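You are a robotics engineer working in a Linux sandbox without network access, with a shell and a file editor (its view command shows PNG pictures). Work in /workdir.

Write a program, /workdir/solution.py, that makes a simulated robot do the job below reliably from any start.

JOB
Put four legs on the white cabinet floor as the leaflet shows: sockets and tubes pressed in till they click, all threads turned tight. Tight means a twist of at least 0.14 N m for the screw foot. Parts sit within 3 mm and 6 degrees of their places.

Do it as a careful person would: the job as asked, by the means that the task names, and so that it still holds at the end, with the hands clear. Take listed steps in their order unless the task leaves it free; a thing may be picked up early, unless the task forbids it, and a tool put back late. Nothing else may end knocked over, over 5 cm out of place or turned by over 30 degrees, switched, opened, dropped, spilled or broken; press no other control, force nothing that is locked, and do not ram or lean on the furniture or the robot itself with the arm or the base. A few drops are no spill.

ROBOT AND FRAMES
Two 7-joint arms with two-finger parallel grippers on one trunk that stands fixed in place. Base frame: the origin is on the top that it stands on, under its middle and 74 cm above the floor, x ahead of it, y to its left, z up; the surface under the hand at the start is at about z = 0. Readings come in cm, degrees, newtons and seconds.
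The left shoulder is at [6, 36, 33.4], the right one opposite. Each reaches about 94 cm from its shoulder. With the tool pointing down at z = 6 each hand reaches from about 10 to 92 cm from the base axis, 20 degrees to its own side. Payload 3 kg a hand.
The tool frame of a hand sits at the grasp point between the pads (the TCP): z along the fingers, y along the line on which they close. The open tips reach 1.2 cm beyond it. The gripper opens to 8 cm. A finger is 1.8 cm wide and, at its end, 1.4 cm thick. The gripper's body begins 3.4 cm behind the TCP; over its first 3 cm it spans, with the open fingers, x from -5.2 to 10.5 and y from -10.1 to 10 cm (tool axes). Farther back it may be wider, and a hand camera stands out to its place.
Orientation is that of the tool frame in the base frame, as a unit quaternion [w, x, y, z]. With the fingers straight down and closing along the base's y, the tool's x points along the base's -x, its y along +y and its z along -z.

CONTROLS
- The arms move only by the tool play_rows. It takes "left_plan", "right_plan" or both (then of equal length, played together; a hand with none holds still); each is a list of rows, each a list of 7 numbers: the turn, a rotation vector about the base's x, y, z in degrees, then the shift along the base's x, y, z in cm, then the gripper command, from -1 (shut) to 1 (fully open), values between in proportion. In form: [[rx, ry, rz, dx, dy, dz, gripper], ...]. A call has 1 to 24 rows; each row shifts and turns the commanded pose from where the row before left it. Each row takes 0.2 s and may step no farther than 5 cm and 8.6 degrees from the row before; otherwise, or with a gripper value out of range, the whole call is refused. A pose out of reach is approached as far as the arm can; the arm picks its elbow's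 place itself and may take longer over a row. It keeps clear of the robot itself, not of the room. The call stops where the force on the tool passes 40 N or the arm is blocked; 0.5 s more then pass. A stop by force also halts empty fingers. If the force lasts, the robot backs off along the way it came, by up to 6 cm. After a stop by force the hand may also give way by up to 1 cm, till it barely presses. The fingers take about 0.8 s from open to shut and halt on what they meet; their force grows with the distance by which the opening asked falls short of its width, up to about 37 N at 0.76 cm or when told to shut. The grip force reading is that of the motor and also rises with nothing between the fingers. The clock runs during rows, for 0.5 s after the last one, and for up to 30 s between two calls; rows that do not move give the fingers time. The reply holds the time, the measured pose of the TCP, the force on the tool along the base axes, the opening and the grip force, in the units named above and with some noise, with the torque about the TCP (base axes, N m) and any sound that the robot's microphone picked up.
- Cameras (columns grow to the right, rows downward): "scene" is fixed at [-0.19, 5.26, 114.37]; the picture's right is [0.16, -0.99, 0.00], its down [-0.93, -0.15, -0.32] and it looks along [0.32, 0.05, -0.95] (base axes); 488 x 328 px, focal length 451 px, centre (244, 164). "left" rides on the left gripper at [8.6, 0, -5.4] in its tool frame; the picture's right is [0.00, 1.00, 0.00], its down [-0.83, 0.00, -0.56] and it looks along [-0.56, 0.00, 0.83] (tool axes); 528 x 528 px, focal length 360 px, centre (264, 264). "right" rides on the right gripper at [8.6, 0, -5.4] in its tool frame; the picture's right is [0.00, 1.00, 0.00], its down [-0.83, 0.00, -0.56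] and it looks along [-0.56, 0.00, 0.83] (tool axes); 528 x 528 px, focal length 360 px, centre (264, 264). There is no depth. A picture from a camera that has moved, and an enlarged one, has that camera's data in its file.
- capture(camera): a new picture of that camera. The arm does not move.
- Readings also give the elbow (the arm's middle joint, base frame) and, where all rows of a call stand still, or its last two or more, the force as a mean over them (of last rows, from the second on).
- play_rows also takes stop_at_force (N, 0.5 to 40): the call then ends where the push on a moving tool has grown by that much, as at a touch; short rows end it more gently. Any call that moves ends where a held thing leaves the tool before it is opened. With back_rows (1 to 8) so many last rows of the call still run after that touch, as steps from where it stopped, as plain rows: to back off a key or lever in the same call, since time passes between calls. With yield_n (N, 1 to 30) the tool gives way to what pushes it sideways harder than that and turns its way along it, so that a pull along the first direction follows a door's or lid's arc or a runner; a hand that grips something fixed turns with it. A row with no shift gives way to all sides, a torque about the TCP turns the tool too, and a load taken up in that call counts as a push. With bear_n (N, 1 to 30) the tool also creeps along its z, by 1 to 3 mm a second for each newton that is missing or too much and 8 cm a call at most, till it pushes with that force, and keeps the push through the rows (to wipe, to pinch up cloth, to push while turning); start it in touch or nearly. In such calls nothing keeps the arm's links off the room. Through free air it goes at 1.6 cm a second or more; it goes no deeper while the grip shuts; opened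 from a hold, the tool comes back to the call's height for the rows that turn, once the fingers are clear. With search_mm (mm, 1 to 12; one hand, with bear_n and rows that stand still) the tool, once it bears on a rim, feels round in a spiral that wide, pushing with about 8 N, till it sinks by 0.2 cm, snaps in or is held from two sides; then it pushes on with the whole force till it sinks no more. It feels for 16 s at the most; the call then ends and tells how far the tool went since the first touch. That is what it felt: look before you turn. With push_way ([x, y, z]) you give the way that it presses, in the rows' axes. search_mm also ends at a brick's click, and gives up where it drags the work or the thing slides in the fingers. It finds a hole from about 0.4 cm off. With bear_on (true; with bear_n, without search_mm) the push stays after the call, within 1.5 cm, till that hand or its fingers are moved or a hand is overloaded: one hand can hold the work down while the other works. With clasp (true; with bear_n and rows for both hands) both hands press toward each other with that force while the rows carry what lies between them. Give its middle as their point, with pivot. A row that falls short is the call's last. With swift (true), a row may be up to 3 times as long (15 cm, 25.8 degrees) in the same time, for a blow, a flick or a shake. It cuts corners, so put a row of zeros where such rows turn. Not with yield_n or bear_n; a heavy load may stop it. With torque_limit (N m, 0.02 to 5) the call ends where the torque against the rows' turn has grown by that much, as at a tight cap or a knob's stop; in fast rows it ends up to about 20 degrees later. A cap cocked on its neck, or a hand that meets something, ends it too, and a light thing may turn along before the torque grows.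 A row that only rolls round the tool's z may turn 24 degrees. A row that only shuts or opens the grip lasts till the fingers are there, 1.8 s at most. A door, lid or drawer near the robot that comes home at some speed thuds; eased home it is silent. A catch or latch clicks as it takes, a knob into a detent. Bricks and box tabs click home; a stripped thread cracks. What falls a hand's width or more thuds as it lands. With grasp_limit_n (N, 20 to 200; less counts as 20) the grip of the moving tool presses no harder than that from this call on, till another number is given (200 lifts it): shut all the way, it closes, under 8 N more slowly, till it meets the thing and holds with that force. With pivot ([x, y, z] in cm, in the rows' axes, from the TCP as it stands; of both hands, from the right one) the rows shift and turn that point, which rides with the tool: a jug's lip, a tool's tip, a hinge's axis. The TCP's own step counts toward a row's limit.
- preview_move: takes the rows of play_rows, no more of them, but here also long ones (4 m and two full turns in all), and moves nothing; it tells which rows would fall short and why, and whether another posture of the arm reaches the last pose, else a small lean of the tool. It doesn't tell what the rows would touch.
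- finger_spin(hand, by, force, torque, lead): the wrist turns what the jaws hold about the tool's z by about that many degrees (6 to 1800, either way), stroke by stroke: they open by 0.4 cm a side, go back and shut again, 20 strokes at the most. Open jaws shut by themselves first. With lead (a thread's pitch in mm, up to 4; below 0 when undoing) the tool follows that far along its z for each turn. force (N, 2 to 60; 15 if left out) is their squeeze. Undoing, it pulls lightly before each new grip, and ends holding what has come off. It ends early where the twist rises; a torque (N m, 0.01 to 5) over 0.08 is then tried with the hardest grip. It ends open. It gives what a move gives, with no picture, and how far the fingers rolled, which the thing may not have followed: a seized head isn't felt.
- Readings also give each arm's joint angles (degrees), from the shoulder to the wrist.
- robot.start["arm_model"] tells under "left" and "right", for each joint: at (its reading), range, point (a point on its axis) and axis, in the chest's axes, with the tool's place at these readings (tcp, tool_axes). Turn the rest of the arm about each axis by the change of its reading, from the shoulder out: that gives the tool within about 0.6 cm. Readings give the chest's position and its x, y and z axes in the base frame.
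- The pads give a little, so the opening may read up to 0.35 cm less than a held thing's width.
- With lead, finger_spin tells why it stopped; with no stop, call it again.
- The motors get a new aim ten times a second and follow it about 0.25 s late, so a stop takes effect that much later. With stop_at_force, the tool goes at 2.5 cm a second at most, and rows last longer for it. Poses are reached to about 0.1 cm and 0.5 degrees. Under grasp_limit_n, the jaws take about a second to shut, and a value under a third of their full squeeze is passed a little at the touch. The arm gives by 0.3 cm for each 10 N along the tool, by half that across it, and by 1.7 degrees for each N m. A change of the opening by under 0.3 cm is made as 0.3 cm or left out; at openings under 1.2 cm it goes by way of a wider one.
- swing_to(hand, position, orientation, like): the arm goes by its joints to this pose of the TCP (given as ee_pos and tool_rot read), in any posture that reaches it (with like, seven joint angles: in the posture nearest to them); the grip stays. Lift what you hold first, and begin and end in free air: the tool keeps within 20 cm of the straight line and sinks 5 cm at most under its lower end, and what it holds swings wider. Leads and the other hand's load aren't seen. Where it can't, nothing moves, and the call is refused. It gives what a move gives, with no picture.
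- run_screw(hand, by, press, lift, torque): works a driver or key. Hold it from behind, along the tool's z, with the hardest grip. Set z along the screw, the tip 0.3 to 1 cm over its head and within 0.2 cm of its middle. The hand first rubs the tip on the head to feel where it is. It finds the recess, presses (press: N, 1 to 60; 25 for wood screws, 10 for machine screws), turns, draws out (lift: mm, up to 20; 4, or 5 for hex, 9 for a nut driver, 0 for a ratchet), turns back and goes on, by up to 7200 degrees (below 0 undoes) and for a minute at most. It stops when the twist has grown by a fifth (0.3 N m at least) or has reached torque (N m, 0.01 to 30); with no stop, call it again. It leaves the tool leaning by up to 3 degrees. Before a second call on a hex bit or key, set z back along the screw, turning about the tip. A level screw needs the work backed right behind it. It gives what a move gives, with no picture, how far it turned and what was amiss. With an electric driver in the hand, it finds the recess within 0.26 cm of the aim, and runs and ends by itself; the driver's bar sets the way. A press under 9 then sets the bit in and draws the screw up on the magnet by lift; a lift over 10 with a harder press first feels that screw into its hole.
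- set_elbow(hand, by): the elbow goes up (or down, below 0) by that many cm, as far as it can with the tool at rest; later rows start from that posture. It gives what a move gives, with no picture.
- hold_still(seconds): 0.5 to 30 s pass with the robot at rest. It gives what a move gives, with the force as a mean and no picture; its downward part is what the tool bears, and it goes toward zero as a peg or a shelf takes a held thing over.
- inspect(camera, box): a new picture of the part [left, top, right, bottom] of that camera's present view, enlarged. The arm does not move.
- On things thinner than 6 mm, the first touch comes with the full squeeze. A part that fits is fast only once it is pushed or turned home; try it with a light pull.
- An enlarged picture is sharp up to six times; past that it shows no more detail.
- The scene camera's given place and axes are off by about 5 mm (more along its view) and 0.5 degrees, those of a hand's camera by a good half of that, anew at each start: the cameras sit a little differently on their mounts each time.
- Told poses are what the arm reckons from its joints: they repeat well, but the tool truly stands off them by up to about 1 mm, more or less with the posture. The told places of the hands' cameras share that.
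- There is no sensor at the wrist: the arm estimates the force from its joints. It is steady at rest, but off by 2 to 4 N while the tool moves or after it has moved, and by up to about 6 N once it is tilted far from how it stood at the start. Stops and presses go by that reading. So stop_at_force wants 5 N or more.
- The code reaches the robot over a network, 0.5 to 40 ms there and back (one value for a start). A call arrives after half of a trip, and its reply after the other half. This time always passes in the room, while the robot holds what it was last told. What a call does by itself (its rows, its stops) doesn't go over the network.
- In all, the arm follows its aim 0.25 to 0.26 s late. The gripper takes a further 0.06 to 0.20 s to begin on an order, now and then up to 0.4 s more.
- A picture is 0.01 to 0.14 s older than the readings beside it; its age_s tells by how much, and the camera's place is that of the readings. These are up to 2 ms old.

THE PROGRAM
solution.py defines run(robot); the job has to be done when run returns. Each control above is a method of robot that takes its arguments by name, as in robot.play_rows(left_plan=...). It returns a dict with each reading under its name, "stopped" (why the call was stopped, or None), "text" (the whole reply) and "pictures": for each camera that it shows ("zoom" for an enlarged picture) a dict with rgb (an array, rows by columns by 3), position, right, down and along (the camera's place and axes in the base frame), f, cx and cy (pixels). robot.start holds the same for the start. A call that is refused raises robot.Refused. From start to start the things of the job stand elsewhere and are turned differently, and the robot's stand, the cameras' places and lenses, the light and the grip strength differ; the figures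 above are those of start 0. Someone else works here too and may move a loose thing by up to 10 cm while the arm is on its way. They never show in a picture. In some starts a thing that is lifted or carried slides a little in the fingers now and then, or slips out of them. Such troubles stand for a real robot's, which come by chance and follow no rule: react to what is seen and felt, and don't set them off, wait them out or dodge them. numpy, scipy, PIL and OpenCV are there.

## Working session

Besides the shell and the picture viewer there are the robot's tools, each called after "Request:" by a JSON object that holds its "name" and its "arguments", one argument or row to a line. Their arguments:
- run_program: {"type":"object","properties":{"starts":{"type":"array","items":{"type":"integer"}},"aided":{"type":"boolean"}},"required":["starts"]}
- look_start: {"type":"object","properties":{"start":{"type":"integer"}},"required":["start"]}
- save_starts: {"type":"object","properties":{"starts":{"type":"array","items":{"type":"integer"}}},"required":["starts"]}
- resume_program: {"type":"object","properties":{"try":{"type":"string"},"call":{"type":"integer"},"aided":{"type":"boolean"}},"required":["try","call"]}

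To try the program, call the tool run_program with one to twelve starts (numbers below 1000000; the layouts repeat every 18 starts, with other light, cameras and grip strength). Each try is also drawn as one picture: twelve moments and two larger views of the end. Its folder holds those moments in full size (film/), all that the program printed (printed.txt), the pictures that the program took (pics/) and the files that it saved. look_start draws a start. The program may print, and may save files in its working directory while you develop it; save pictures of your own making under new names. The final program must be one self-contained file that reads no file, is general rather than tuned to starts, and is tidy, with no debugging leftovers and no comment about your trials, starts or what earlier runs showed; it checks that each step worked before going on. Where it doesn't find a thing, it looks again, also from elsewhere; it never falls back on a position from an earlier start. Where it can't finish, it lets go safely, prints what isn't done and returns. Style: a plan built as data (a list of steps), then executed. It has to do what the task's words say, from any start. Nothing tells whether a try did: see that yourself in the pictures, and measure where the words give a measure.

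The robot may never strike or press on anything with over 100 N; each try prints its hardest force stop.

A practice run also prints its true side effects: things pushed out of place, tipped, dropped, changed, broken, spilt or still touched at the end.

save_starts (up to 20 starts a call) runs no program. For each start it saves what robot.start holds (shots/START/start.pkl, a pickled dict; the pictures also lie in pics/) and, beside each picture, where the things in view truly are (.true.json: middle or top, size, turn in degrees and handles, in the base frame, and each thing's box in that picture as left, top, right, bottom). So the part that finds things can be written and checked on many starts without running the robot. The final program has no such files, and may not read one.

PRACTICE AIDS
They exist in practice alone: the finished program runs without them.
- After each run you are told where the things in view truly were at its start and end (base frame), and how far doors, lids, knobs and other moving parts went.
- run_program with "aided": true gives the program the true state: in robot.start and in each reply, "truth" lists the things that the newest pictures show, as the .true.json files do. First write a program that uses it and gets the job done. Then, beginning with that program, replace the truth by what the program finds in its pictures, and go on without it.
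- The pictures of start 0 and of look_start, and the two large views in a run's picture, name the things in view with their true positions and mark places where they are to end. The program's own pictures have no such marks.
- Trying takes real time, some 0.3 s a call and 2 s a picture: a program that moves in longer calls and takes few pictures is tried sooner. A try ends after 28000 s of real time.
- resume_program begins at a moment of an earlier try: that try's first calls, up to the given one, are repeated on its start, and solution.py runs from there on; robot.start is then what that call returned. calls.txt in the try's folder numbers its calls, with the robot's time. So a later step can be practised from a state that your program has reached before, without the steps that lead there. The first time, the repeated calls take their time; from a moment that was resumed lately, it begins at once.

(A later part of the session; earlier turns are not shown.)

```bash
cd /workdir && cat src/d_arm.py
```

```text
class Arm:
    """One arm with its hand and camera: its latest readings and its plain moves."""

    def __init__(self, robot, name):
        self.robot, self.name = robot, name
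        self.chain = Chain(robot.start['arm_model'][name], np.array(robot.start['chest position']))
        self.base = base_solids(self.chain.shoulder)
        self.camera_error = np.eye(4)
        self.white = None       # the colour that its camera gives to the floor
        self.grip = 1.0
        self.load = None        # the part in the fingers
        self.hold = None        # its pose in the tool frame
        self.sounds = []
        self.read(robot.start)

    def read(self, reply):
        w, x, y, z = reply[self.name + '_tool_rot']
        self.tool = pose(reply[self.name + '_ee_pos'], Rotation.from_quat([x, y, z, w]).as_matrix())
        self.joints = np.array(reply[self.name + '_joint angles'])
        self.force = np.array(reply[self.name + '_ft_force'])
        self.opening = reply[self.name + '_opening']
        self.sounds += [line for line in reply.get('text', '').splitlines() if line.startswith('heard')]
        if self.load:
            self.load.pose = self.tool @ self.hold
        return reply

    def call(self, control, **arguments):
        try:
            return self.read(getattr(self.robot, control)(**arguments))
        except self.robot.Refused as refusal:
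            raise Setback(f'the {self.name} arm refused to move: {refusal}') from None

    def play(self, steps, **options):
        """Play rows of a turn and a shift each; tell why they stopped, if they did."""
        rows = [[*map(float, step), float(self.grip)] for step in steps]
        for first in range(0, len(rows), 24):
            options[self.name + '_plan'] = rows[first:first + 24]
            stopped = self.call('play_rows', **options)['stopped']
            if stopped:
                return stopped
        return None

    def move(self, goal, pace=2.0, **options):
        """Go straight to a pose, by so many cm a row."""
        shift, rotation = difference(self.tool, goal)
        count = int(max(np.linalg.norm(shift) / pace, np.linalg.norm(rotation) / 6)) + 1
        return self.play([np.concatenate([rotation, shift]) / count] * count, **options)

    def is_at(self, goal, within=0.4):
        shift, rotation = difference(self.tool, goal)
        return np.linalg.norm(shift) < within and np.linalg.norm(rotation) < 8 * within

    def settle_at(self, goal, within=0.04):
        """Work off what friction in the joints has left of a move."""
        for _ in range(3):
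            if self.is_at(goal, within) or self.move(goal):
                break

    def open_to(self, width):
        self.grip = np.clip(width / 4 - 1, -1, 1)
        self.play(np.zeros((1, 6)))

    def swing(self, joints):
        """Go to a posture by the joints, unless the arm refuses that way."""
        goal = self.chain.forward(joints)[0]
        x, y, z, w = Rotation.from_matrix(goal[:3, :3]).as_quat().tolist()
        try:
            reply = self.read(self.robot.swing_to(hand=self.name, position=goal[:3, 3].tolist(),
                                                  orientation=[w, x, y, z], like=joints.tolist()))
        except self.robot.Refused:
            return False
        self.check_load()
        if not self.is_at(goal, 1.5):
            raise Setback(f'the {self.name} arm was stopped on its way: {reply["stopped"]}')
        return True

    def check_load(self):
        if self.load and self.opening < EMPTY_OPENING:
            lost, self.load = self.load, None
            raise Setback(f'the {lost.kind.name} slipped out of the fingers')

    def hand_points(self):
        """Points on the hand and on its load, in the tool frame."""
        load = [place_points(self.hold, self.load.kind.points)] if self.load else []
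        return np.concatenate([PALM, finger_points(self.opening), *load])

    def bulk(self, joints):
        """Centres and radii of balls that cover the links and the hand."""
        tool, centres, radii = self.chain.balls(joints)
        return (np.concatenate([centres, place_points(tool, HAND_BALLS[:, :3])]),
                np.concatenate([radii, HAND_BALLS[:, 3]]))


# --------------------------------------------------------------------------------------------
# Moving without touching anything
# --------------------------------------------------------------------------------------------

BOUNDS = [box((-200, 200), (-200, -88), (0, 200)), box((100, 200), (-200, 200), (0, 200)),
          box((-200, -38), (-200, 200), (0, 200))]
LINK_MARGIN = 1.0
TRAVEL_MARGIN = 2.0
PARKED = np.array([0.0, -32, 0, 105, 0, 75, 0])


class Workspace:
    """All that stands on the table, and the ways through it."""

    def __init__(self, robot):
        self.arms = [Arm(robot, name) for name in ('left', 'right')]
        self.floor = None       # the floor's pose, once it has been found
        self.bench = TABLE
        self.furniture = []     # floor, board, holders and leaflet
        self.leaflet = []
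        self.screen = None      # it stands along the bench's left edge
        self.parts = []
        self.misses = []        # tool poses at which a grasp has failed
        self.random = np.random.default_rng(0)

    def other(self, arm):
        return self.arms[arm is self.arms[0]]

    def loose(self, kinds=KINDS):
        return [part for part in self.parts if part.kind in kinds and not part.fitted]

    def things(self, but=None):
        loads = [but] + [arm.load for arm in self.arms]
        return self.furniture + [solid for part in self.parts if part not in loads
                                 for solid in part.solids()]

    def obstacles(self, but=None):
        bases = [solid for arm in self.arms for solid in arm.base]
        return [TABLE, self.screen, *BOUNDS, *CAMERA_POST, *bases, *self.things(but)]

    def body_room(self, arm, joints, other_joints=PARKED):
        """Room between the links and all else, and between the hand and the robot."""
        tool, centres, radii = arm.chain.balls(joints)
        hand = place_points(tool, HAND_OUTLINE)
        moving, sizes = centres[..., Chain.UPPER_ARM.start:, :], radii[Chain.UPPER_ARM.start:]
        wrist, trunk = Chain.WRIST, slice(0, Chain.UPPER_ARM.stop)
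        other_arm = self.other(arm).bulk(other_joints)
        gaps = [clearance(self.obstacles(), moving, reach=10) - sizes,
                ball_gaps(moving, *other_arm) - sizes - 2,
                ball_gaps(hand, *other_arm) - 2,
                ball_gaps(hand, centres[..., :Chain.FOREARM.stop, :], radii[:Chain.FOREARM.stop]),
                ball_gaps(centres[..., wrist, :], centres[..., trunk, :], radii[trunk]) - radii[wrist]]
        return np.min([gap.min(-1) for gap in gaps], axis=0)

    def travel_room(self, arm, joints):
        """How far each posture is from being too tight to swing through."""
        hand = place_points(arm.chain.forward(joints)[0], arm.hand_points())
        return np.minimum(clearance(self.obstacles(), hand).min(-1) - TRAVEL_MARGIN,
                          self.body_room(arm, joints, self.other(arm).joints) - LINK_MARGIN)

    @staticmethod
    def strain(arm, joints):
        """A cost for postures near a joint's end, stretched out or with a low elbow."""
        tight = np.maximum(0, 1 - arm.chain.margin(joints) / 25)
        elbow_height = arm.chain.forward(joints)[1][..., 3, 2]
        return (3 * np.sum(tight ** 2, -1) + np.maximum(0, 55 - joints[..., 3]) / 12
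                + np.maximum(0, 50 - elbow_height) / 25)

    def best_posture(self, arm, tools, costs=0.0, onward=()):
        """The cheapest way to reach one of the tool poses and to go straight on from there.

        Each entry of `onward` holds, for each tool pose, a pose to go to from it. The answer
        is the cost, the index of the pose, and the postures at it and at each onward pose.
        """
        if not len(tools):
            return None
        joints, which = arm.chain.postures(tools, step=8.0 if len(tools) < 30 else 16.0)
        away = np.abs(joints - arm.joints)
        total = (np.broadcast_to(costs, len(tools))[which] + self.strain(arm, joints)
                 + (away.max(1) + away.mean(1)) / 250)
        order = np.argsort(total)[:640]
        for batch in np.split(order, [40, 160]):
            if len(batch):
                batch = batch[self.body_room(arm, joints[batch]) > LINK_MARGIN][:40]
            if not len(batch):
                continue
            stops, cost, room = [joints[batch]], total[batch], self.body_room(arm, joints[batch])
            for goals in onward:
                path, miss = arm.chain.follow(stops[0], goals[which[batch]])
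                fine = (miss < 0.1) & (arm.chain.margin(path).min((1, 2)) > 4)
                room = np.minimum(room, np.where(fine, self.body_room(arm, path[:, 1::2]).min(1), -1))
                cost = cost + (self.strain(arm, path).max(1) / 2
                               + np.abs(path[:, -1] - stops[0]).max(1) / 60)
                stops.append(path[:, -1])
            cost = np.where(room > LINK_MARGIN, cost + np.maximum(0, 3 - room) / 2, np.inf)
            best = np.argmin(cost)
            if np.isfinite(cost[best]):
                return cost[best], which[batch[best]], [stop[best] for stop in stops]
        return None

    def free_stretch(self, arm, start, end, least):
        """The postures from a start toward an end, as far as they are free."""
        line = np.linspace(start, end, int(np.abs(end - start).max() / 2) + 3)
        return line[:np.argmin(np.append(self.travel_room(arm, line) >= least, False))]

    def shortest_way(self, arm, nodes, least):
        """The shortest free path from the first posture to the second by way of the others."""
        places = arm.chain.forward(nodes)[0][:, :3, 3]
        lengths, free = cdist(nodes, nodes) + 2 * cdist(places, places) + 25, set()
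        while True:
            distance, before = dijkstra(lengths, indices=0, return_predecessors=True)
            if np.isinf(distance[1]):
                return None
            path = [1]
            while path[0]:
                path.insert(0, before[path[0]])
            for a, b in set(zip(path, path[1:])) - free:
                if not np.array_equal(self.free_stretch(arm, nodes[a], nodes[b], least)[-1:], nodes[[b]]):
                    lengths[a, b] = lengths[b, a] = 0
                    break
                free.add((a, b))
            else:
                return nodes[path[1:]]

    def explore(self, arm, ends, least):
        """Grow a tree of free moves from each end; give the postures by which they join."""
        trees = [[[end]] for end in ends]
        for attempt in range(1200):
            trees.reverse()
            target = ends[attempt // 2 % 2] + self.random.normal(size=7) * (25 + attempt / 10)
            target = np.clip(target, arm.chain.low + 5, arm.chain.high - 5)
            branches = []
            for tree in trees:
                nearest = tree[np.argmin(cdist([target], [branch[-1] for branch in tree]))]
                stretch = self.free_stretch(arm, nearest[-1], target, least)
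                if len(stretch) < 3:
                    break
                if branches and np.array_equal(stretch[-1], target):
                    return np.array(branches[0][1:] + nearest[1:])
                target = stretch[min(len(stretch) - 2, 20)]
                tree.append(nearest + [target])
                branches.append(tree[-1])
        return np.zeros((0, 7))

    def route(self, arm, goal):
        """Postures that lead to the goal: straight, over the top, or wherever there is a way."""
        chain, ends = arm.chain, np.array([arm.joints, goal])
        least = min(0, self.travel_room(arm, ends).min() - 0.2)
        tools = chain.forward(ends)[0]
        raised = [chain.follow(ends, shifted(tools, height * UP))[0][:, -1] for height in (6, 14, 26)]
        nodes = np.clip(np.concatenate(raised), chain.low + 5, chain.high - 5)
        nodes = np.concatenate([ends, nodes[self.travel_room(arm, nodes) > 0]])
        for _ in range(3):
            way = self.shortest_way(arm, nodes, least)
            if way is not None:
                return way
            nodes = np.concatenate([nodes, self.explore(arm, ends, min(0, least + 0.2))])
        raise Setback(f'no free way was found for the {arm.name} arm')

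    def travel(self, arm, goal):
        """Swing to a posture, in hops that bulge too little for the arm to seek its own way."""
        if goal is not PARKED:
            self.park(self.other(arm))
        for posture in self.route(arm, goal):
            for _ in range(20):
                line = np.linspace(arm.joints, posture, 25)
                places = arm.chain.forward(line)[0][:, :3, 3]
                reach = next((end for end in (24, 18, 13, 9, 6, 4, 2, 1)
                              if is_direct(places[:end + 1]) and arm.swing(line[end])), 0)
                if reach in (0, 24):
                    break
            if reach < 24:
                raise Setback(f'the {arm.name} arm refused the way that was planned')

    def aim_camera(self, arm, eyes, target, costs=0.0, rolls=np.arange(0.0, 360, 30)):
        """Bring the hand's camera to one of some places, looking at the target, if it can be."""
        upright = frame_from(target - eyes, X + 0.1 * Y)[:, None, :, [1, 2, 0]]
        tools = pose(eyes[:, None], upright @ turn(UP, rolls)) @ np.linalg.inv(CAMERA_MOUNT)
        costs = np.repeat(np.broadcast_to(costs, len(eyes)), len(rolls))
        tools = tools.reshape(-1, 4, 4)
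        free = clearance(self.obstacles(), place_points(tools, arm.hand_points())).min(1) > 3
        found = self.best_posture(arm, tools[free], costs[free])
        if found:
            self.travel(arm, found[2][0])
        return bool(found)

    def park(self, arm):
        """Hold the hand high up at the arm's own side, where it waits while the other works."""
        if np.abs(arm.joints - PARKED).max() > 10:
            self.travel(arm, PARKED)


def screen_at(y):
    return box((-200, 200), (y, 200), (0, 200))


def is_direct(places):
    chord = np.linspace(places[0], places[-1], len(places))
    return (np.linalg.norm(places - chord, axis=1).max() < 12
            and places[:, 2].min() > min(places[0, 2], places[-1, 2]) - 3)
```

```bash
cd /workdir && cat src/e_sight.py src/f_parts.py
```

```text
# --------------------------------------------------------------------------------------------
# Pictures
# --------------------------------------------------------------------------------------------

class View:
    """A picture from a hand's camera, with what of the robot stood before it."""

    def __init__(self, picture, arm, other):
        axes = np.array([picture[name] for name in ('right', 'down', 'along')], float).T
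        self.arm, self.tool = arm, arm.tool
        self.told = pose(picture['position'], Rotation.from_matrix(axes).as_matrix())
        self.focal, self.centre = picture['f'], np.array([picture['cx'], picture['cy']]) - 0.5
        self.rgb = np.asarray(picture['rgb'], np.float32)
        self.fingers = [solid.moved(arm.tool) for solid in finger_solids(arm.opening)]
        own = [values[:Chain.FOREARM.stop] for values in arm.bulk(arm.joints)]
        self.links = [np.concatenate(pair) for pair in zip(own, other.bulk(other.joints))]
        self.bases = arm.base + other.base + CAMERA_POST[:2]
        self.colours = self.rating = self.filling = self.telling = None

    @property
    def pose(self):
        return self.told @ self.arm.camera_error

    @property
    def eye(self):
        return self.pose[:3, 3]

    def project(self, points):
        camera = self.pose
        local = (points - camera[:3, 3]) @ camera[:3, :3]
        return self.centre + self.focal * local[..., :2] / np.maximum(local[..., 2:], 0.5)

    def rays(self, pixels):
        local = np.concatenate([(pixels - self.centre) / self.focal, np.ones_like(pixels[..., :1])], -1)
        return local @ self.pose[:3, :3].T

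    def spots(self, height, step):
        """Where the rays through every so many pixels meet a level plane."""
        rows, columns = (np.arange((step - 1) / 2, size, step) for size in self.rgb.shape[:2])
        rays = self.rays(np.stack(np.meshgrid(columns, rows), -1))
        return self.eye + rays * (height - self.eye[2]) / np.minimum(rays[..., 2:], -1e-3)

    def shows(self, point, border=0):
        """Whether a point lies in the picture, with nothing of the robot before it."""
        pixel = self.project(point)
        return (np.all((pixel > border) & (pixel < self.rgb.shape[1::-1] - np.array(border)))
                and not self.blocked(point[None])[0])

    def blocked(self, points, solids=()):
        """Whether the robot or one of some solids stands before each point."""
        centres, radii = self.links
        along = unit(points - self.eye) @ (centres - self.eye).T
        in_line = np.sum((centres - self.eye) ** 2, 1) - along ** 2 < radii ** 2
        nearer = (along > 0) & (along < np.linalg.norm(points - self.eye, axis=1)[:, None])
        return (in_line & nearer).any(1) | hidden(points, self.eye, [*self.fingers, *self.bases, *solids])

    def rate_pixels(self, floor, bench=TABLE, leaflet=()):
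        """Rate each pixel: 1 on a part, -1 on what parts lie on, 0 where there is no telling.

        The parts are grey or black. Bench, board and holders are warm or green, though less
        so where sunlight bleaches them. On the white floor, a part is what is dark.
        """
        self.colours = cv2.GaussianBlur(self.rgb / self.arm.white, (0, 0), 0.7)
        smooth = cv2.GaussianBlur(self.colours, (0, 0), 0.8)
        light = smooth.mean(2)
        red, green, blue = np.log(smooth + 0.045).transpose(2, 0, 1)
        warmth = red - blue + np.maximum(green - (red + blue) / 2, 0)
        rating = ((np.interp(light, [0.2, 0.55, 0.85, 1.1], [0.2, 0.11, 0, -0.04]) - warmth)
                  / np.interp(light, [0.2, 0.85], [0.1, 0.05]))
        level = (self.spots(FLOOR_HEIGHT, 1) - floor[:3, 3]) @ floor[:3, :2]
        on_floor = (np.abs(level) < FLOOR.half[:2]).all(2)
        rating[on_floor] = (0.68 - light[on_floor]) / 0.18
        spots = self.spots(0, 4)
        points = spots.reshape(-1, 3)
        unclear = (bench.distance(points) > 0.01) | self.blocked(points, leaflet)
        unclear = cv2.dilate(unclear.reshape(spots.shape[:2]).astype(np.float32), np.ones((3, 3)))
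        self.telling = 1 - cv2.resize(unclear, rating.shape[::-1])
        self.rating = np.clip(rating, -1, 1).astype(np.float32) * self.telling
        # Light from the ground tints a part's hollows, so dark gaps in a part count as filled.
        gap = np.ones((int(1.5 * self.focal / self.eye[2]) * 2 + 1,) * 2)
        closed = cv2.morphologyEx(cv2.medianBlur(self.rating, 3), cv2.MORPH_CLOSE, gap)
        self.filling = np.where((light < 0.33) & (red - green < 0.12), closed * self.telling, self.rating)


def hidden(points, eye, solids):
    """Whether one of some solids stands between each point and an eye."""
    result = np.zeros(len(points), bool)
    if len(points):
        middle = points.mean(0)
        way, offsets = eye - middle, np.array([solid.pose[:3, 3] for solid in solids]) - middle
        aside = offsets - np.clip(offsets @ way / (way @ way), 0, 1)[:, None] * way
        gaps = np.linalg.norm(aside, axis=1) - np.linalg.norm([solid.half for solid in solids], axis=1)
        for index in np.flatnonzero(gaps < np.linalg.norm(points - middle, axis=1).max()):
            result |= solids[index].blocks(points, eye)
    return result


def sample(image, pixels, outside=0.0):
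    """The values of an image between its pixels."""
    flat = pixels.reshape(-1, 2).astype(np.float32)
    grid = np.resize(flat, (len(flat) // 1024 + 1, 1024, 2))
    values = cv2.remap(image, grid, None, cv2.INTER_LINEAR, borderValue=(outside,) * 4)
    return values.reshape(-1, *image.shape[2:])[:len(flat)].reshape(pixels.shape[:-1] + image.shape[2:])


def level_grid(xs, ys, height, spacing):
    return np.stack(np.meshgrid(np.arange(*xs, spacing), np.arange(*ys, spacing), [height],
                                indexing='ij'), -1)[:, :, 0]


# --------------------------------------------------------------------------------------------
# Finding the floor, and how the cameras sit on the hands
# --------------------------------------------------------------------------------------------

def find_floor(view):
    """The floor's pose from the pattern of dark holes in a white face, or None."""
    grid = level_grid(view.eye[0] + np.array([-40, 40]), view.eye[1] + np.array([-40, 40]), FLOOR_HEIGHT, 0.2)
    flat = sample(view.rgb[..., 2].copy(), view.project(grid))
    around = cv2.morphologyEx(flat, cv2.MORPH_CLOSE, np.ones((9, 9)))
    dark = (flat < 0.6 * around) & (around > 0.5 * np.percentile(flat, 90))
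    _, _, stats, middles = cv2.connectedComponentsWithStats(dark.astype(np.uint8))
    round_enough = (stats[:, 2:4].max(1) <= 7) & (stats[:, 4] >= 7)
    spots = grid[0, 0] + 0.2 * np.pad(middles[round_enough, ::-1], ((0, 0), (0, 1)))
    best, most = None, 5
    for first, second in zip(*np.nonzero(np.abs(cdist(spots, spots) - 23) < 0.7)):
        rotation = frame_from(np.cross(spots[second] - spots[first], UP), spots[second] - spots[first])
        for hole in HOLES[HOLES[:, 1] < 0] if rotation[0, 0] > 0 else ():
            floor = pose(spots[first] - rotation @ hole, rotation)
            count = np.sum(cdist(place_points(floor, HOLES), spots).min(1) < 0.6)
            if count > most:
                best, most = floor, count
    return best


def find_holes(view, floor, reach):
    """Those holes that a view shows plainly near where they are expected, and their pixels."""
    patch = level_grid(*[(-0.7 - reach, 0.71 + reach)] * 2, 0, 0.05)
    holes, pixels = [], []
    for hole in HOLES:
        grid = place_points(floor, hole + patch)
        flat = sample(view.rgb[..., 2].copy(), view.project(grid))
        white = np.percentile(flat, 65) + 1
        darkness = np.clip((0.8 - flat / white) / 0.3, 0, 1)
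        _, labels, stats, _ = cv2.connectedComponentsWithStats((darkness > 0).astype(np.uint8))
        for label, (left, top, width, height, area) in enumerate(stats):
            inside = 0 < left < len(flat) - width and 0 < top < len(flat) - height
            plain = 0.7 < area * 0.05 ** 2 / (np.pi * HOLE_RADIUS ** 2) < 1.9 and abs(width - height) < 4
            if label and inside and plain and white > 60:
                weights = darkness * (labels == label)
                holes.append(hole)
                pixels.append(view.project(np.tensordot(weights, grid, 2) / weights.sum()))
                break
    return np.reshape(holes, (-1, 3)), np.reshape(pixels, (-1, 2))


def calibrate(views, floor):
    """Fit the floor's pose and the cameras' errors to the holes; give the pose and the misfit."""
    arms = list(dict.fromkeys(view.arm for view in views))
    doubt = np.tile([0.3] * 3 + [np.radians(0.35)] * 3, len(arms))

    def misfit(values):
        for arm, six in zip(arms, values[3:].reshape(-1, 6)):
            arm.camera_error = nudge(six)
        fitted = floor @ nudge(np.array([*values[:2], 0, 0, 0, values[2]]))
        return fitted, np.concatenate([(view.project(place_points(fitted, holes)) - pixels).ravel()
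                                       for view, (holes, pixels) in zip(views, seen)])

    for reach in (0.9, 0.4):
        seen = [find_holes(view, floor, reach) for view in views]
        result = least_squares(lambda values: np.append(misfit(values)[1] / 0.6, values[3:] / doubt),
                               np.zeros(3 + len(doubt)), loss='soft_l1')
        floor, errors = misfit(result.x)
    return floor, errors


def white_of(views, floor):
    """The colour that the floor's face has in some views."""
    points = place_points(floor, level_grid((-12, 12.1), (-15, 15.1), 0, 3).reshape(-1, 3))
    colours = np.concatenate([sample(view.rgb, view.project(points))[~view.blocked(points)]
                              for view in views])
    return np.median(colours[colours.min(1) > 0], axis=0)


# --------------------------------------------------------------------------------------------
# Finding the leaflet and the edges of the bench
# --------------------------------------------------------------------------------------------

def find_leaflet(views, floor):
    """The leaflet's solids, from where the border of its near side stands out brightest."""
    sheet = LEAFLET.solids[0]
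    foot = np.array([(0, y, -1) for y in np.linspace(-0.9, 0.9, 10)])
    ends = np.array([(0, y, z) for y in (-1, 1) for z in np.linspace(-0.9, 0, 6)])
    border = place_points(sheet.pose, np.concatenate([foot, ends]) * sheet.half)
    outward = np.concatenate([np.tile(-X, (len(foot), 1)), ends * Y])
    blues = [np.where(view.telling > 0.5, np.log(view.colours[..., 2] + 0.05), np.nan) for view in views]
    best = floor @ pose((BOARD.high[0] + 16, 0, -FLOOR_HEIGHT))
    for step, counts in ((1.5, (5, 16, 8)), (0.4, (4, 4, 4))):
        x, y, yaw = (grid.ravel() for grid in np.meshgrid(*[np.arange(-n, n + 1) * step for n in counts]))
        tried = best @ pose(np.stack([x, y, 0 * x], 1), turn(UP, 2 * yaw))
        score = 0
        for view, blue in zip(views, blues):
            inside, outside = (sample(blue, view.project(place_points(tried, border + way * outward)), np.nan)
                               for way in (-step, step))
            score = score + np.nansum(np.clip(inside - outside, -0.5, 1), axis=1)
        best = tried[np.argmax(score)]
    return [solid.moved(best) for solid in LEAFLET.solids]


def find_bench(views, floor):
    """The bench top: it ends where, beyond the board, its warm colour gives way to the room's."""
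    grid = level_grid((-80, 80), (-80, 80), -FLOOR_HEIGHT, 0.5)
    pixels = [view.project(place_points(floor, grid)) for view in views]
    rating = sum(sample(view.rating, where) for view, where in zip(views, pixels))
    telling = sum(sample(view.telling, where) for view, where in zip(views, pixels))
    places, spans = grid[:, 0, 0], []
    for axis in (0, 1):
        along = np.abs(places) < BOARD.half[1 - axis] + 8
        total, count = (np.compress(along, values, 1 - axis).sum(1 - axis) for values in (rating, telling))
        rise = np.convolve(total / (count + 10), np.repeat([1, 0, -1], [5, 1, 5]), 'same')
        spans.append([places[np.argmin(np.where(places < BOARD.low[axis] - 3, rise, 0))],
                      places[np.argmax(np.where(places > BOARD.high[axis] + 3, rise, 0))]])
    return box(*spans, (-50, -FLOOR_HEIGHT)).moved(floor)


# --------------------------------------------------------------------------------------------
# Finding the parts
# --------------------------------------------------------------------------------------------

VOXEL = 0.5
LOOSE_DOUBT = np.array([1.0, 1.0, 1.0, 0.25, 0.25, 0.25])   # cm and radians


def visible_edges(kind, eye):
    """Points on the edges that an eye can see, each with its edge's direction and its outside."""
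    found = []
    for points, normals in kind.edges:
        facing = np.sum((eye - points) * normals, axis=2)
        for level, way in ((-1, 1), (0, -1))[:len(points)]:
            end_on = way * (eye[2] - points[level, 0, 2]) > 0
            seen = end_on | (facing[level] > 0) & (len(points) > 1)
            ring, out = points[level, seen], normals[level, seen]
            found.append((ring, np.cross(UP, out), out + way * UP))
        for first in np.flatnonzero(facing[0] * np.roll(facing[0], -1) < 0) if len(points) > 2 else ():
            pair = [first, (first + 1) % facing.shape[1]]
            shares = np.abs(facing[0, pair[::-1]]) / np.abs(facing[0, pair]).sum()
            line, out = shares @ points[1:-1, pair], shares @ normals[1:-1, pair]
            found.append((line, np.tile(UP, (len(line), 1)), out))
    points, along, outside = (np.concatenate(column) for column in zip(*found))
    seen = ~hidden(points, eye, kind.solids + kind.ribs)
    return points[seen], along[seen], outside[seen]


class Outline:
    """The edges of a part as one view should show them."""

    def __init__(self, part, view, occluders):
        self.view = view
        eye = (view.eye - part.middle) @ part.pose[:3, :3]
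        points, along, outside = visible_edges(part.kind, eye)
        across = unit(np.cross(along, points - eye))
        across *= np.sign(np.sum(across * outside, 1, keepdims=True))
        placed = place_points(part.pose, points)
        pixels = view.project(placed)
        seen = (np.all((pixels > 3) & (pixels < np.array(view.rgb.shape[1::-1]) - 4), axis=1)
                & ~view.blocked(placed, occluders))
        self.points, self.across = points[seen], across[seen]
        self.lengths = EDGE_SPACING * np.linalg.norm(np.cross(along, unit(points - eye)), axis=1)[seen]
        beyond = eye + 2 * (self.points + 0.15 * self.across - eye)
        self.outer = ~hidden(beyond, eye, part.kind.solids)
        self.scale = view.focal / np.linalg.norm(eye)       # pixels to a cm

    def match(self, where, reach):
        """Seek each edge across its direction.

        The answer holds the normal of the plane through the eye and the edge that was found,
        how plain that edge is, how far off it lies, and whether it parts a part from ground.
        """
        view, points = self.view, place_points(where, self.points)
        across = self.across @ where[:3, :3].T
        pixels = view.project(points)
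        ways = unit(view.project(points + 0.05 * across) - pixels)
        pixel = max(1.0, self.scale / 25)
        count = int(np.ceil(2 * max(reach * self.scale / pixel, 1.5))) + 1
        offsets = pixel / 2 * np.arange(-count - 3, count + 4)
        lines = pixels[:, None] + offsets[:, None] * ways[:, None]
        colours, rating = sample(view.colours, lines), sample(view.rating, lines)
        contrast = (np.linalg.norm(colours[:, 4:-2] - colours[:, 2:-4], axis=2)
                    / np.sqrt(colours[:, 3:-3].mean(2) + 0.03))
        parting = np.clip((rating[:, :-6] - rating[:, 6:]) / 2, 0, 1) * self.outer[:, None]
        strength = (np.minimum(contrast, 0.3) + 0.3 * contrast) * (0.3 + parting) + 0.08 * parting
        offsets = offsets[3:-3]
        peaks = (strength[:, 1:-1] >= strength[:, :-2]) & (strength[:, 1:-1] > strength[:, 2:])
        liked = peaks * strength[:, 1:-1] * np.exp(-(offsets[1:-1] / offsets[-1]) ** 2)
        best, rows = np.argmax(liked, axis=1) + 1, np.arange(len(points))
        before, top, after = (strength[rows, best + step] for step in (-1, 0, 1))
        found = offsets[best] + pixel / 4 * np.clip((after - before) / (2 * top - before - after + 1e-6), -1, 1)
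        edge = pixels + found[:, None] * ways
        planes = unit(np.cross(view.rays(edge), view.rays(edge + ways[:, ::-1] * [1, -1])))
        plain = np.clip(top / 0.1 - 0.15, 0, 1) * peaks[rows, best - 1] * np.where(self.outer, 1, 0.5)
        return planes, plain, found / self.scale, parting[rows, best]


def fit(part, views, occluders, doubt=LOOSE_DOUBT, axes=np.eye(3), reaches=(0.8, 0.4, 0.2), by_colour=True):
    """The pose that lays a part's edges on those in the views, and how well it does (0 to 1).

    The doubt tells how far the present pose may be off, along and about the given axes.
    """
    fitted, change = Part(part.kind, part.pose), np.zeros(6)
    occluders = [solid for solid in occluders if solid.distance(part.middle) < 14]
    for reach in reaches:
        outlines = [Outline(fitted, view, occluders) for view in views]
        outlines = [outline for outline in outlines if len(outline.points) > 10]
        if not outlines:
            return part.pose, 0.0
        for _ in range(3):
            rows, gaps = [np.diag(1 / doubt)], [change / doubt]
            for outline in outlines:
                planes, plain, off, _ = outline.match(fitted.pose, reach)
                points = place_points(fitted.pose, outline.points)
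                noise = np.hypot(1 / outline.scale, 0.04)
                weights = np.sqrt(plain / 4 / (1 + (off / max(noise, reach / 3)) ** 2)) / noise
                levers = np.cross(points - fitted.middle, planes)
                rows.append(weights[:, None] * np.concatenate([planes @ axes, levers @ axes], 1))
                gaps.append(weights * np.sum(planes * (points - outline.view.eye), 1))
            step = -np.linalg.lstsq(np.concatenate(rows), np.concatenate(gaps))[0]
            change += step
            turned = Rotation.from_rotvec(axes @ step[3:]).as_matrix() @ fitted.pose[:3, :3]
            fitted.pose = pose(fitted.middle + axes @ step[:3], turned)
    return fitted.pose, agreement(fitted.pose, outlines, by_colour)


def agreement(where, outlines, by_colour):
    """The share of a part's outer edge that the views bear out, with a bonus for inner edges."""
    support = total = 0
    for outline in outlines:
        _, plain, off, parting = outline.match(where, 0.2)
        pixels = outline.view.project(place_points(where, outline.points - 0.3 * outline.across))
        telling, inside = (sample(image, pixels) * by_colour
                           for image in (outline.view.telling, outline.view.filling))
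        found = plain * np.exp(-(off / np.hypot(1.3 / outline.scale, 0.08)) ** 2)
        weights = outline.scale * outline.lengths * np.where(outline.outer & by_colour, 0.3 + 0.7 * telling, 1)
        outer = found * (1 - 0.6 * telling * (1 - parting)) + np.minimum(inside, 0) / 2
        support += weights @ np.where(outline.outer, outer, found - 0.06)
        total += weights @ outline.outer
    return support / (total + 30)


def unrest(part, furniture):
    """How far a part is from lying on something: afloat, or sunk into the bench or the board."""
    points = place_points(part.pose, part.kind.points)
    bulk = place_points(part.pose, np.concatenate([solid.rims(1.0) for solid in part.kind.solids[:2]]))
    return max(clearance([TABLE, *furniture], points).min(), -clearance([TABLE, *furniture[:2]], bulk).min())


def grounded(part, furniture):
    """A part's pose, put right down on the bench or the board if it all but lies there."""
    gap = clearance([TABLE, *furniture[:2]], place_points(part.pose, part.kind.points)).min()
    return shifted(part.pose, -gap * UP) if abs(gap) < 0.25 else part.pose


def resting_rotations(kind, tilt):
    """The ways in which a part may be turned while it lies at some tilt, flat or propped up."""
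    yaws = turn(UP, np.arange(0.0, 360, 15))
    if tilt % 180 == 0:
        return yaws[:1 if kind.round else 12] @ turn(X, tilt)
    spins = [0.0] if kind.round or tilt > 45 else [0.0, 60.0, 120.0]
    return (yaws[:, None] @ turn(X, tilt) @ turn(UP, spins)).reshape(-1, 3, 3)


def footprint(kind, rotation):
    """Voxels that a part fills, as many beside it that it leaves free, and its middle's height."""
    solids = [solid.moved(pose(rotation=rotation)) for solid in kind.solids]
    lowest = (kind.points @ rotation[2]).min()
    steps = np.array(list(itertools.product(range(-11, 12), range(-11, 12), range(1, 17))))
    gaps = clearance(solids, steps * VOXEL + lowest * UP, reach=2).reshape(23, 23, 16)
    nearest, level = gaps.min(2).ravel(), gaps.argmin(2).ravel()
    columns = steps.reshape(-1, 16, 3)[np.arange(len(level)), level]
    filled = steps[np.abs(gaps.ravel() + 0.1) < 0.22]
    free = columns[np.abs(nearest - 0.75) < 0.25]
    return [rows[np.linspace(0, len(rows) - 1, 48).astype(int)] for rows in (filled, free)], -lowest


@functools.cache
def footprints(kind):
    """For each way of resting: its tilt, rotation, voxels, and the height of the part's middle."""
    rows = [(tilt, rotation, *footprint(kind, rotation))
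            for tilt in kind.rests for rotation in resting_rotations(kind, tilt)]
    return [np.array(column) for column in zip(*rows)]


def carve(views, grid):
    """How surely each voxel is filled (-1 to 1): what two views look past is empty."""
    lowest = np.ones((2,) + grid.shape[:-1], np.float32)
    count = np.zeros(grid.shape[:-1], np.float32)
    for view in views:
        pixels = view.project(grid)
        telling = sample(view.telling, pixels)
        rating = sample(view.filling, pixels) + 1 - telling
        lowest = np.minimum(lowest, [rating, np.maximum(rating, lowest[0])])
        count += telling
    surely = np.where(count > 2.5, lowest.mean(0), lowest[0])
    return np.minimum(surely, np.clip(count - 0.9, -0.3, 1))


def guesses(views, kinds, xs, ys):
    """Rough poses of parts that would fill what the views leave uncarved, the likeliest first."""
    rim = 11 * VOXEL
    plan = level_grid(xs + np.array([-rim, rim]), ys + np.array([-rim, rim]), 0, VOXEL).astype(np.float32)
    grid = plan[:, :, None] + (np.arange(24)[:, None] * VOXEL * UP).astype(np.float32)
    filled = carve(views, grid)
    solid_enough = cv2.blur(filled, (3, 3))[..., 2:14].max(2) > 0.3
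    seeds = np.argwhere(solid_enough[11:-11, 11:-11]) + 11
    levels = np.round(np.array([0, FLOOR_HEIGHT + BOARD.high[2], FLOOR_HEIGHT]) / VOXEL).astype(int)
    seeds = np.array([(*seed, level) for seed in seeds for level in levels], int).reshape(-1, 3)
    strides = np.array(filled.strides) // filled.itemsize
    places, found = grid[tuple(seeds.T)], []
    for kind in kinds if len(seeds) else ():
        tilts, rotations, voxels, heights = footprints(kind)
        scores = np.array([filled.ravel()[(seeds @ strides)[:, None, None] + shape @ strides].mean(2)
                           @ [0.6, -0.4] for shape in voxels])
        while (best := scores.max()) > 0.35:
            near = np.linalg.norm((places - places[np.argmax(scores.max(0))])[:, :2], axis=1) < 3
            for tilt in np.repeat(kind.rests, 2):
                shape, seed = np.unravel_index(np.argmax(scores * np.outer(tilts == tilt, near)), scores.shape)
                if tilts[shape] == tilt and near[seed] and scores[shape, seed] > best - 0.35:
                    where = pose(places[seed] + heights[shape] * UP, rotations[shape])
                    found.append((scores[shape, seed], Part(kind, where)))
                scores[np.ix_((tilts == tilt) & alike(kind, rotations, rotations[shape]), near)] = 0
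            scores[:, near] = 0
    return [part for score, part in found if not any(
        rival > score + 0.35 and np.linalg.norm(other.middle - part.middle) < 3.5 for rival, other in found)]


def alike(kind, rotations, other, within=33):
    """Whether a part looks much the same when turned in these ways as in another."""
    long_side = angle_between(rotations[..., 0], other[:, 0])
    return ((angle_between(rotations[..., 2], other[:, 2]) < within)
            & (kind.round | (np.minimum(long_side, 180 - long_side) < within)))


def overlap(part, other):
    """Whether two parts claim the same room, other than by standing one in the other."""
    apart = np.abs(part.middle - other.middle)
    if apart.max() > 10 or other.fitted and apart[:2].max() < 0.7 and apart[2] > 3:
        return False
    cores = [place_points(one.pose, one.kind.points * 0.6) for one in (part, other)]
    return min(clearance(other.solids(), cores[0]).min(), clearance(part.solids(), cores[1]).min()) < 0


def find_parts(views, kinds, xs, ys, furniture, known=(), expected=()):
    """The parts that the views show within a rectangle, apart from some that are known."""
    occluders = furniture + [solid for part in known for solid in part.solids()]

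    def refine(part, **options):
        showing = sorted((view for view in views if view.shows(part.middle)),
                         key=lambda view: np.linalg.norm(view.eye - part.middle))
        part.pose, quality = fit(part, showing[:4], occluders, **options)
        part.quality = quality - 0.3 * max(0, unrest(part, occluders) - 0.3)

    rough = [guess for guess in guesses(views, kinds, xs, ys) + [Part(part.kind, part.pose) for part in expected]
             if not any(np.linalg.norm(guess.middle - part.middle) < 2 for part in known)]
    for part in rough:
        refine(part, reaches=(0.8,))
    rough = [part for part in rough if not any(
        other.quality > part.quality + 0.3 and np.linalg.norm(other.middle - part.middle) < 3 for other in rough)]
    for part in rough:
        refine(part, reaches=(0.5, 0.25))
    found = []
    for part in sorted(rough, key=lambda part: -part.quality):
        if part.quality > 0.25 and not any(overlap(part, other) for other in [*found, *known]):
            found.append(part)
    return found
```

```bash
cd /workdir && cat src/g_grasps.py src/h_looking.py
```

```text
# --------------------------------------------------------------------------------------------
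# Choosing how to take a part and how to put it down
# --------------------------------------------------------------------------------------------

STAND_OFF = 7.0     # the hand comes and goes along its fingers from this far
LIFT = 7.0
LET_GO = 1.6        # how much wider than a part the fingers open to let it go
LEAST_ROOM, AMPLE_ROOM = 0.15, 0.8
SPINS = np.arange(0.0, 360, 15)


@dataclass
class Grasp:
    """One way for an arm to take a part."""
    arm: Arm
    part: Part
    tool: np.ndarray        # the tool's pose in the part's frame as the fingers shut
    hold: np.ndarray        # the part's pose in the tool frame once they have shut
    width: float
    opening: float
    posture: np.ndarray     # the joints at the stand-off
    cost: float
    fitting: bool           # the part can go straight to its place; else it is laid down anew


def backed_off(tools, distance):
    return shifted(tools, -distance * tools[..., :3, 2])


def hand_room(solids, tools, openings):
    """Room round the fingers at each tool pose; the palm is to keep further off than they."""
    room, openings = np.full(len(tools), AMPLE_ROOM), np.broadcast_to(openings, len(tools))
    if len(tools):
        room = clearance(solids, place_points(tools, finger_points(openings)), reach=2).min(-1)
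    free = room > 0
    if free.any():
        palm = clearance(solids, place_points(tools[free], PALM), reach=3).min(-1)
        room[free] = np.minimum(room[free], palm / 1.5 - 0.2)
    return room


def slant_cost(directions):
    return (angle_between(directions, -UP) / 55) ** 2


def approach_cost(solids, tools, openings):
    """A cost for coming in to each tool pose at a slant or through a tight gap."""
    openings, room = np.broadcast_to(openings, len(tools)), np.full(len(tools), AMPLE_ROOM)
    for back, spare in ((0, 0), (1.2, 0), (2.6, 0), (4.5, 0), (STAND_OFF, 0.7)):
        free = room > LEAST_ROOM
        gaps = hand_room(solids, backed_off(tools[free], back), openings[free])
        room[free] = np.minimum(room[free], gaps - spare)
    return np.where(room > LEAST_ROOM, 6 * (AMPLE_ROOM - room) ** 2 + slant_cost(tools[:, :3, 2]), np.inf)


@functools.cache
def grips_on(kind):
    """Tool poses in a part's frame that put the pads on either side of its axis.

    With each come the hold that it gives, its width and cost, and a number that it shares
    with the grips that give the same hold. Where there is no room to reach well past the axis,
    the ends of the pads will do.
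    """
    found = []
    for (width, z, cost), (short, extra), pitch in itertools.product(
            kind.grips, ((0, 0), (0.5, 1.5), (0.9, 5)), np.arange(-165.0, 181, 15)):
        if short and not 40 < abs(pitch) < 140:
            continue
        rotations = tool_rotation(SPINS, pitch)
        tools = pose(z * UP - (PAD_MIDDLE + short) * rotations[..., 2], rotations)
        first = len(found)
        for tool in tools[hand_room(kind.solids + kind.ribs, tools, width + 0.3) > 0.1]:
            found.append((tool, np.linalg.inv(tools[0] if kind.round else tool), width, cost + extra,
                          first if kind.round else len(found)))
    return [np.array(column) for column in zip(*found)]


def spun_level(part):
    """A round part's pose, turned about its own axis till its y lies level."""
    axis = part.pose[:3, 2]
    return pose(part.middle, frame_from(axis, X if abs(axis[2]) > 0.98 else UP)[:, [1, 2, 0]])


def homes(space, kind, leg):
    """The poses in which a part sits right in a leg."""
    return space.floor @ pose(leg + kind.seat * UP, turn(UP, SPINS if kind.round else [0.0, 180.0]))


def open_spots(space, arm, part):
    """A few level spots with room round them, well in from the bench's edges, and their costs."""
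    board = space.furniture[1]
    spots = level_grid((15, 80), (-70, 70), -3, 3).reshape(-1, 3)
    from_edge, inland = board.distance(spots), -space.bench.distance(spots - 20 * UP)
    spots[:, 2] = np.where(from_edge < 0, board.high[2], 0)
    others = [solid for solid in space.obstacles(but=part) if solid not in (TABLE, board)]
    room = clearance(others, spots + UP, reach=12)
    reach = np.linalg.norm((spots - arm.chain.shoulder)[:, :2], axis=1)
    costs = (np.abs(reach - 52) / 15 + (12 - room) / 4 + np.maximum(0, 8 - from_edge) / 8
             + np.linalg.norm(spots - part.middle, axis=1) / 80 + space.random.random(len(spots)) / 3)
    costs[(np.abs(from_edge) < 4.5) | (room < 5.5) | (inland < 10)] = np.inf
    chosen = []
    while len(chosen) < 3 and np.isfinite(costs.min()):
        chosen.append((spots[np.argmin(costs)], costs.min()))
        costs[np.linalg.norm(spots - chosen[-1][0], axis=1) < 8] = np.inf
    return chosen


def resting_places(space, arm, part):
    """Poses for laying a part down in the open, as nearly upright as may be, and their costs."""
    kind, poses, costs = part.kind, [], []
    for (spot, cost), tilt in itertools.product(open_spots(space, arm, part), kind.rests[:-1]):
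        for yaw, way in itertools.product(SPINS[::2], (1, -1) if tilt else (1,)):
            rotation = turn(UP, yaw) @ turn(Y if kind.round else X, way * tilt)
            poses.append(pose(spot - (kind.points @ rotation[2]).min() * UP, rotation))
            costs.append(cost + tilt / 30)
    return np.reshape(poses, (-1, 4, 4)), np.array(costs)


def plan_release(space, arm, part, hold, width, targets, costs=0.0):
    """The best way to bring a held part down onto one of some poses and to draw back from it.

    The answer is the cost, that pose, and the joints for waiting above it; or None.
    """
    tools = targets @ np.linalg.inv(hold)
    steep = tools[:, 2, 2] < 0.1
    costs = np.broadcast_to(costs, len(tools))[steep]
    targets, tools, solids = targets[steep], tools[steep], space.obstacles(but=part)
    costs = costs + approach_cost(solids, tools, width + LET_GO)
    above = shifted(tools, (part.kind.entry + 3.5) * UP)
    free = np.isfinite(costs)
    free[free] = hand_room(solids, above[free], width) > 1
    found = space.best_posture(arm, above[free], costs[free], [tools[free], backed_off(tools[free], STAND_OFF)])
    return found and (found[0], targets[free][found[1]], found[2][0])


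def release_estimate(kind, holds, targets, costs):
    """For each hold, about what it costs to put the part down with the palm above the ground."""
    costs = np.broadcast_to(costs, len(targets))
    order = np.argsort(costs)
    order = order[np.unique(np.round(targets[order, 2, :3], 2) + 0.0, axis=0, return_index=True)[1]]
    tools = pose(rotation=targets[order, None, :3, :3]) @ np.linalg.inv(holds)
    ground = (targets[order, 2, :3] @ kind.points.T).min(1)
    heights = (tools[..., 2, :3] @ PALM[::2].T).min(-1) + tools[..., 2, 3] - ground[:, None]
    return np.where((heights > 0.5) & (tools[..., 2, 2] < 0.1),
                    slant_cost(tools[..., :3, 2]) + costs[order, None], np.inf).min(0, initial=np.inf)


def plan_grasp(space, arm, part, targets, target_costs=0.0, skews=(0,), fitting=True):
    """The best grasp by which an arm can take a part and bring it to one of some poses, or None.

    A skewed grasp meets a lying tube askew and lets the fingers turn it square as they shut.
    For fitting, the fingers have to be clear of the end that goes in.
    """
    if part.kind.round:
        part.pose = spun_level(part)
    grips, holds, widths, costs, rows = grips_on(part.kind)
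    onward = release_estimate(part.kind, holds, targets, target_costs)
    usable = np.isfinite(onward) & (grips[:, :3, 2] @ part.pose[2, :3] < -0.2)
    if fitting:
        usable &= (widths == part.kind.grips[0][0]) & (costs < 5)
    which, skew, spare = (grid.ravel() for grid in np.meshgrid(np.flatnonzero(usable), skews, [2.2, 1.0]))
    tools = part.pose @ grips[which]
    tools[:, :3, :3] = turn(UP, skew) @ tools[:, :3, :3]
    openings = np.minimum((widths[which] + 1.8 * np.abs(np.sin(np.radians(skew)))) / np.cos(np.radians(skew)) + spare, 8)
    total = costs[which] + onward[which] + np.abs(skew) / 10 + approach_cost(space.obstacles(), tools, openings)
    for miss in space.misses:
        total += 3 * (np.linalg.norm((tools - miss)[:, :3] * [4, 0, 4, 1], axis=(1, 2)) < 2.5)
    free = np.isfinite(total)
    lifted = hand_room(space.obstacles(but=part), shifted(tools[free], LIFT / 2 * UP), widths[which[free]])
    total[free] += np.where(lifted > 0.3, 0, np.inf)
    best, tried = None, 0
    while tried < (4 if best else 24) and np.isfinite(total).any():
        tried += 1
        free = np.argsort(total)[:min(120, np.isfinite(total).sum())]
        found = space.best_posture(arm, backed_off(tools[free], STAND_OFF), total[free],
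                                   [tools[free], shifted(tools[free], LIFT * UP)])
        if not found:
            total[free] = np.inf
            continue
        index = free[found[1]]
        grip = which[index]
        total[rows[which] == rows[grip]] = np.inf
        release = plan_release(space, arm, part, holds[grip], widths[grip], targets, target_costs)
        cost = found[0] - onward[grip] + release[0] if release else np.inf
        if cost < (best.cost if best else np.inf):
            best = Grasp(arm, part, np.linalg.inv(part.pose) @ tools[index], holds[grip],
                         widths[grip], openings[index], found[2][0], cost, fitting)
    return best


# --------------------------------------------------------------------------------------------
# Looking
# --------------------------------------------------------------------------------------------

# Eyes and what they look at, from the middle of the floor, for the left half of the bench.
SURVEY = np.array([[(18, 10, 47), (20, 12, -3)], [(16, 28, 47), (20, 44, -3)],
                   [(0, 26, 42), (2, 34, -3)], [(-10, 28, 47), (-14, 44, -3)],
                   [(-10, 10, 47), (-14, 12, -3)]], float)
# Eyes near the floor with the hand rolled this way and that: they tell how a camera sits.
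SIGHTINGS = [((-4, 0, 26), (60, 90, 120)), ((-4, 0, 26), (240, 270, 300)),
             ((-12, 8, 24), (0, 30, 150, 180, 210, 330))]
LOOKOUTS = np.array([(36, 10, 50), (40, -8, 52), (32, 26, 52), (54, 10, 52), (28, 0, 56)], float)
CLOSE_RANGE = 24.0
SIDES = (turn(UP, np.arange(0.0, 360, 30))[:, None] @ turn(Y, [-52.0, -70.0]) @ X).reshape(-1, 3)
HELD_DOUBT = np.array([0.3, 0.08, 0.3, 0.1, 0.06, 0.012])   # along the part, the jaws and across
STANDING_DOUBT = np.array([0.15, 0.15, 0.6, 0.04, 0.04, 0.04])
BORNE_OUT = 0.3             # the least quality of a fit that is trusted


def take_view(space, arm):
    arm.call('hold_still', seconds=0.5)
    view = View(arm.robot.capture(camera=arm.name)['pictures'][arm.name], arm, space.other(arm))
    if arm.white is not None:
        view.rate_pixels(space.floor, space.bench, space.leaflet)
    return view


def view_from(space, arm, eye, target, **options):
    """A list with a view from about some place; it is empty if the arm cannot reach there."""
    offsets = 4 * np.concatenate([np.zeros((1, 3)), np.eye(3), -np.eye(3)])
    reached = space.aim_camera(arm, eye + offsets, target, 1.5 * offsets.any(1), **options)
    return [take_view(space, arm)] if reached else []


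def sweep(space, arm, spread=0.0):
    """Views of the arm's half of the bench, each from up to some cm off its usual place."""
    views = []
    for eye, target in place_points(space.floor, SURVEY * [1, arm.chain.side, 1]):
        views += view_from(space, arm, eye + space.random.uniform(-spread, spread, 3), target)
    return views


def seek_floor(space, arm):
    for eye in LOOKOUTS:
        for view in view_from(space, arm, eye, eye * [1, 1, 0]):
            floor = find_floor(view)
            if floor is not None:
                return floor
    raise Setback('the cabinet floor was not found')


def take_bearings(space):
    """Find the floor, the leaflet, the bench and the parts, and how the cameras sit."""
    left = space.arms[0]
    centres, radii = left.bulk(left.joints)
    space.screen = screen_at(max(left.chain.shoulder[1] + 20, (centres[:, 1] + radii).max() + 2))
    space.furniture = [box((12, 100), (-90, 90), (0, 28))]      # whatever may stand there
    for arm in space.arms:
        arm.move(shifted(arm.tool, max(0, 42 - arm.tool[2, 3]) * UP), pace=4.5)
    space.floor = seek_floor(space, left)
    space.furniture = [box(xs, (-90, 90), (-9, top)).moved(space.floor)
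                       for xs, top in (((-22, 70), 9), ((BOARD.high[0], 70), 25))]
    views, middle = [], space.floor[:3, 3]
    for arm in space.arms:
        views += sweep(space, arm)
        for eye, rolls in SIGHTINGS:
            eye = middle + np.multiply(eye, [1, arm.chain.side, 1])
            views += view_from(space, arm, eye, middle, rolls=np.array(rolls, float))
    space.floor, errors = calibrate(views, space.floor)
    if len(errors) < 60 or np.median(np.abs(errors)) > 1:
        raise Setback('the holes of the cabinet floor were not seen well enough')
    for arm in space.arms:
        arm.white = white_of([view for view in views if view.arm is arm], space.floor)
    rate(views, space)
    space.leaflet = find_leaflet(views, space.floor)
    rate(views, space)
    space.bench = find_bench(views, space.floor)
    rate(views, space)
    space.screen = screen_at(space.bench.high[1] + 5.5)
    fixtures = [FLOOR, BOARD, *HOLDERS, *BRACKETS]
    space.furniture = [solid.moved(space.floor) for solid in fixtures] + space.leaflet
    note_parts(space, views)


def rate(views, space):
    for view in views:
        view.rate_pixels(space.floor, space.bench, space.leaflet)


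def note_parts(space, views):
    """Replace what is known of the loose parts by what some views of the bench show."""
    fitted = [part for part in space.parts if part.fitted]
    xs, ys, _ = np.transpose([space.bench.low, space.bench.high])
    space.parts = fitted + find_parts(views, KINDS, xs, ys, space.furniture, fitted, space.loose())


def survey(space):
    """Look over the whole bench anew, and again from elsewhere while a part is missing."""
    for spread in (3, 7, 9):
        arms = sorted(space.arms, key=lambda arm: -np.abs(arm.joints - PARKED).max())
        note_parts(space, [view for arm in arms for view in sweep(space, arm, spread)])
        if len(space.parts) >= len(KINDS) * len(LEG_PLACES):
            break


def look_closely(space, arm, part):
    """Two views of a part from different sides."""
    lines = part.middle + SIDES[:, None] * np.linspace(4, CLOSE_RANGE, 11)[:, None]
    costs = 3 * (3 - clearance(space.obstacles(but=part), lines, reach=3).min(1))
    views = []
    for _ in range(2):
        if not space.aim_camera(arm, lines[:, -1], part.middle, costs):
            raise Setback(f'the {part.kind.name} lies where it cannot be looked at')
        views.append(take_view(space, arm))
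        costs = costs + 20 * (angle_between(SIDES, views[-1].eye - part.middle) < 42)
    return views


def is_gone(space, part, view):
    """Whether a view shows bare ground where a part is thought to lie."""
    core = place_points(part.pose, part.kind.points / 2)
    filling = sample(view.filling, view.project(core)) * ~view.blocked(core, space.things(but=part))
    return filling.mean() < -0.5


def recognise(space, part, views):
    """Correct what is known of a part and its neighbours by close views.

    The answer tells whether the part lies much as was thought.
    """
    near = [one for one in space.loose() if np.linalg.norm(one.middle - part.middle) < 17]
    for one in near:
        if is_gone(space, one, views[-1]):
            raise Setback(f'a {one.kind.name} no longer lies where it was seen')
    others = [one for one in space.parts if one is not part]
    found = find_parts(views, KINDS, *part.middle[:2, None] + [-3, 3], space.furniture, others, [part])
    seen = next((one for one in found if np.linalg.norm(one.middle - part.middle) < 4), None)
    if not seen or fit(seen, views[-1:], space.things(but=part), reaches=(0.2,))[1] < BORNE_OUT:
        raise Setback(f'the {part.kind.name} was not recognised from close by')
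    same = (seen.kind is part.kind and np.linalg.norm(seen.middle - part.middle) < 0.7
            and alike(part.kind, seen.pose[:3, :3], part.pose[:3, :3], within=12))
    if not same:
        part.kind, part.pose = seen.kind, seen.pose
    for one in near:
        where, quality = fit(one, views, space.things(but=one), reaches=(0.5, 0.3, 0.2))
        if one is part or quality > BORNE_OUT + 0.15:
            one.pose, one.quality = where, quality
            one.pose = grounded(one, space.furniture)
    return same


def look_at_load(space, arm):
    """Correct the hold by a picture, for a part may have slid or turned between the pads.

    The answer tells by how much the part's ends stand off where they were thought to be.
    """
    view, part = take_view(space, arm), arm.load
    arm.check_load()
    axis, side = arm.hold[:3, 2] * [1, 0, 1], arm.hold[:3, 0]
    centred = pose(arm.hold[:3, 3] * [1, 0, 1], frame_from(axis, side)[:, [1, 2, 0]])
    axes = arm.tool[:3, :3] @ frame_from(axis, Y)
    best, most = None, BORNE_OUT
    for along, across, pivot in itertools.product((0, -0.8, 0.8), repeat=3):
        start = arm.tool @ pose(rotation=turn(Y, 18.0 * pivot)) @ centred
        start = shifted(start, axes @ [along, 0, across])
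        where, quality = fit(Part(part.kind, start), [view], space.things(), HELD_DOUBT, axes, by_colour=False)
        quality -= 0.04 * np.count_nonzero([along, across, pivot])
        if quality > most:
            best, most = where, quality
        if most > 0.6:
            break
    if best is None:
        raise Setback(f'the {part.kind.name} was not recognised in the fingers')
    moved = np.linalg.norm(place_points(best - part.pose, part.kind.points), axis=1).max()
    part.pose, arm.hold = best, np.linalg.inv(arm.tool) @ best
    return moved
```

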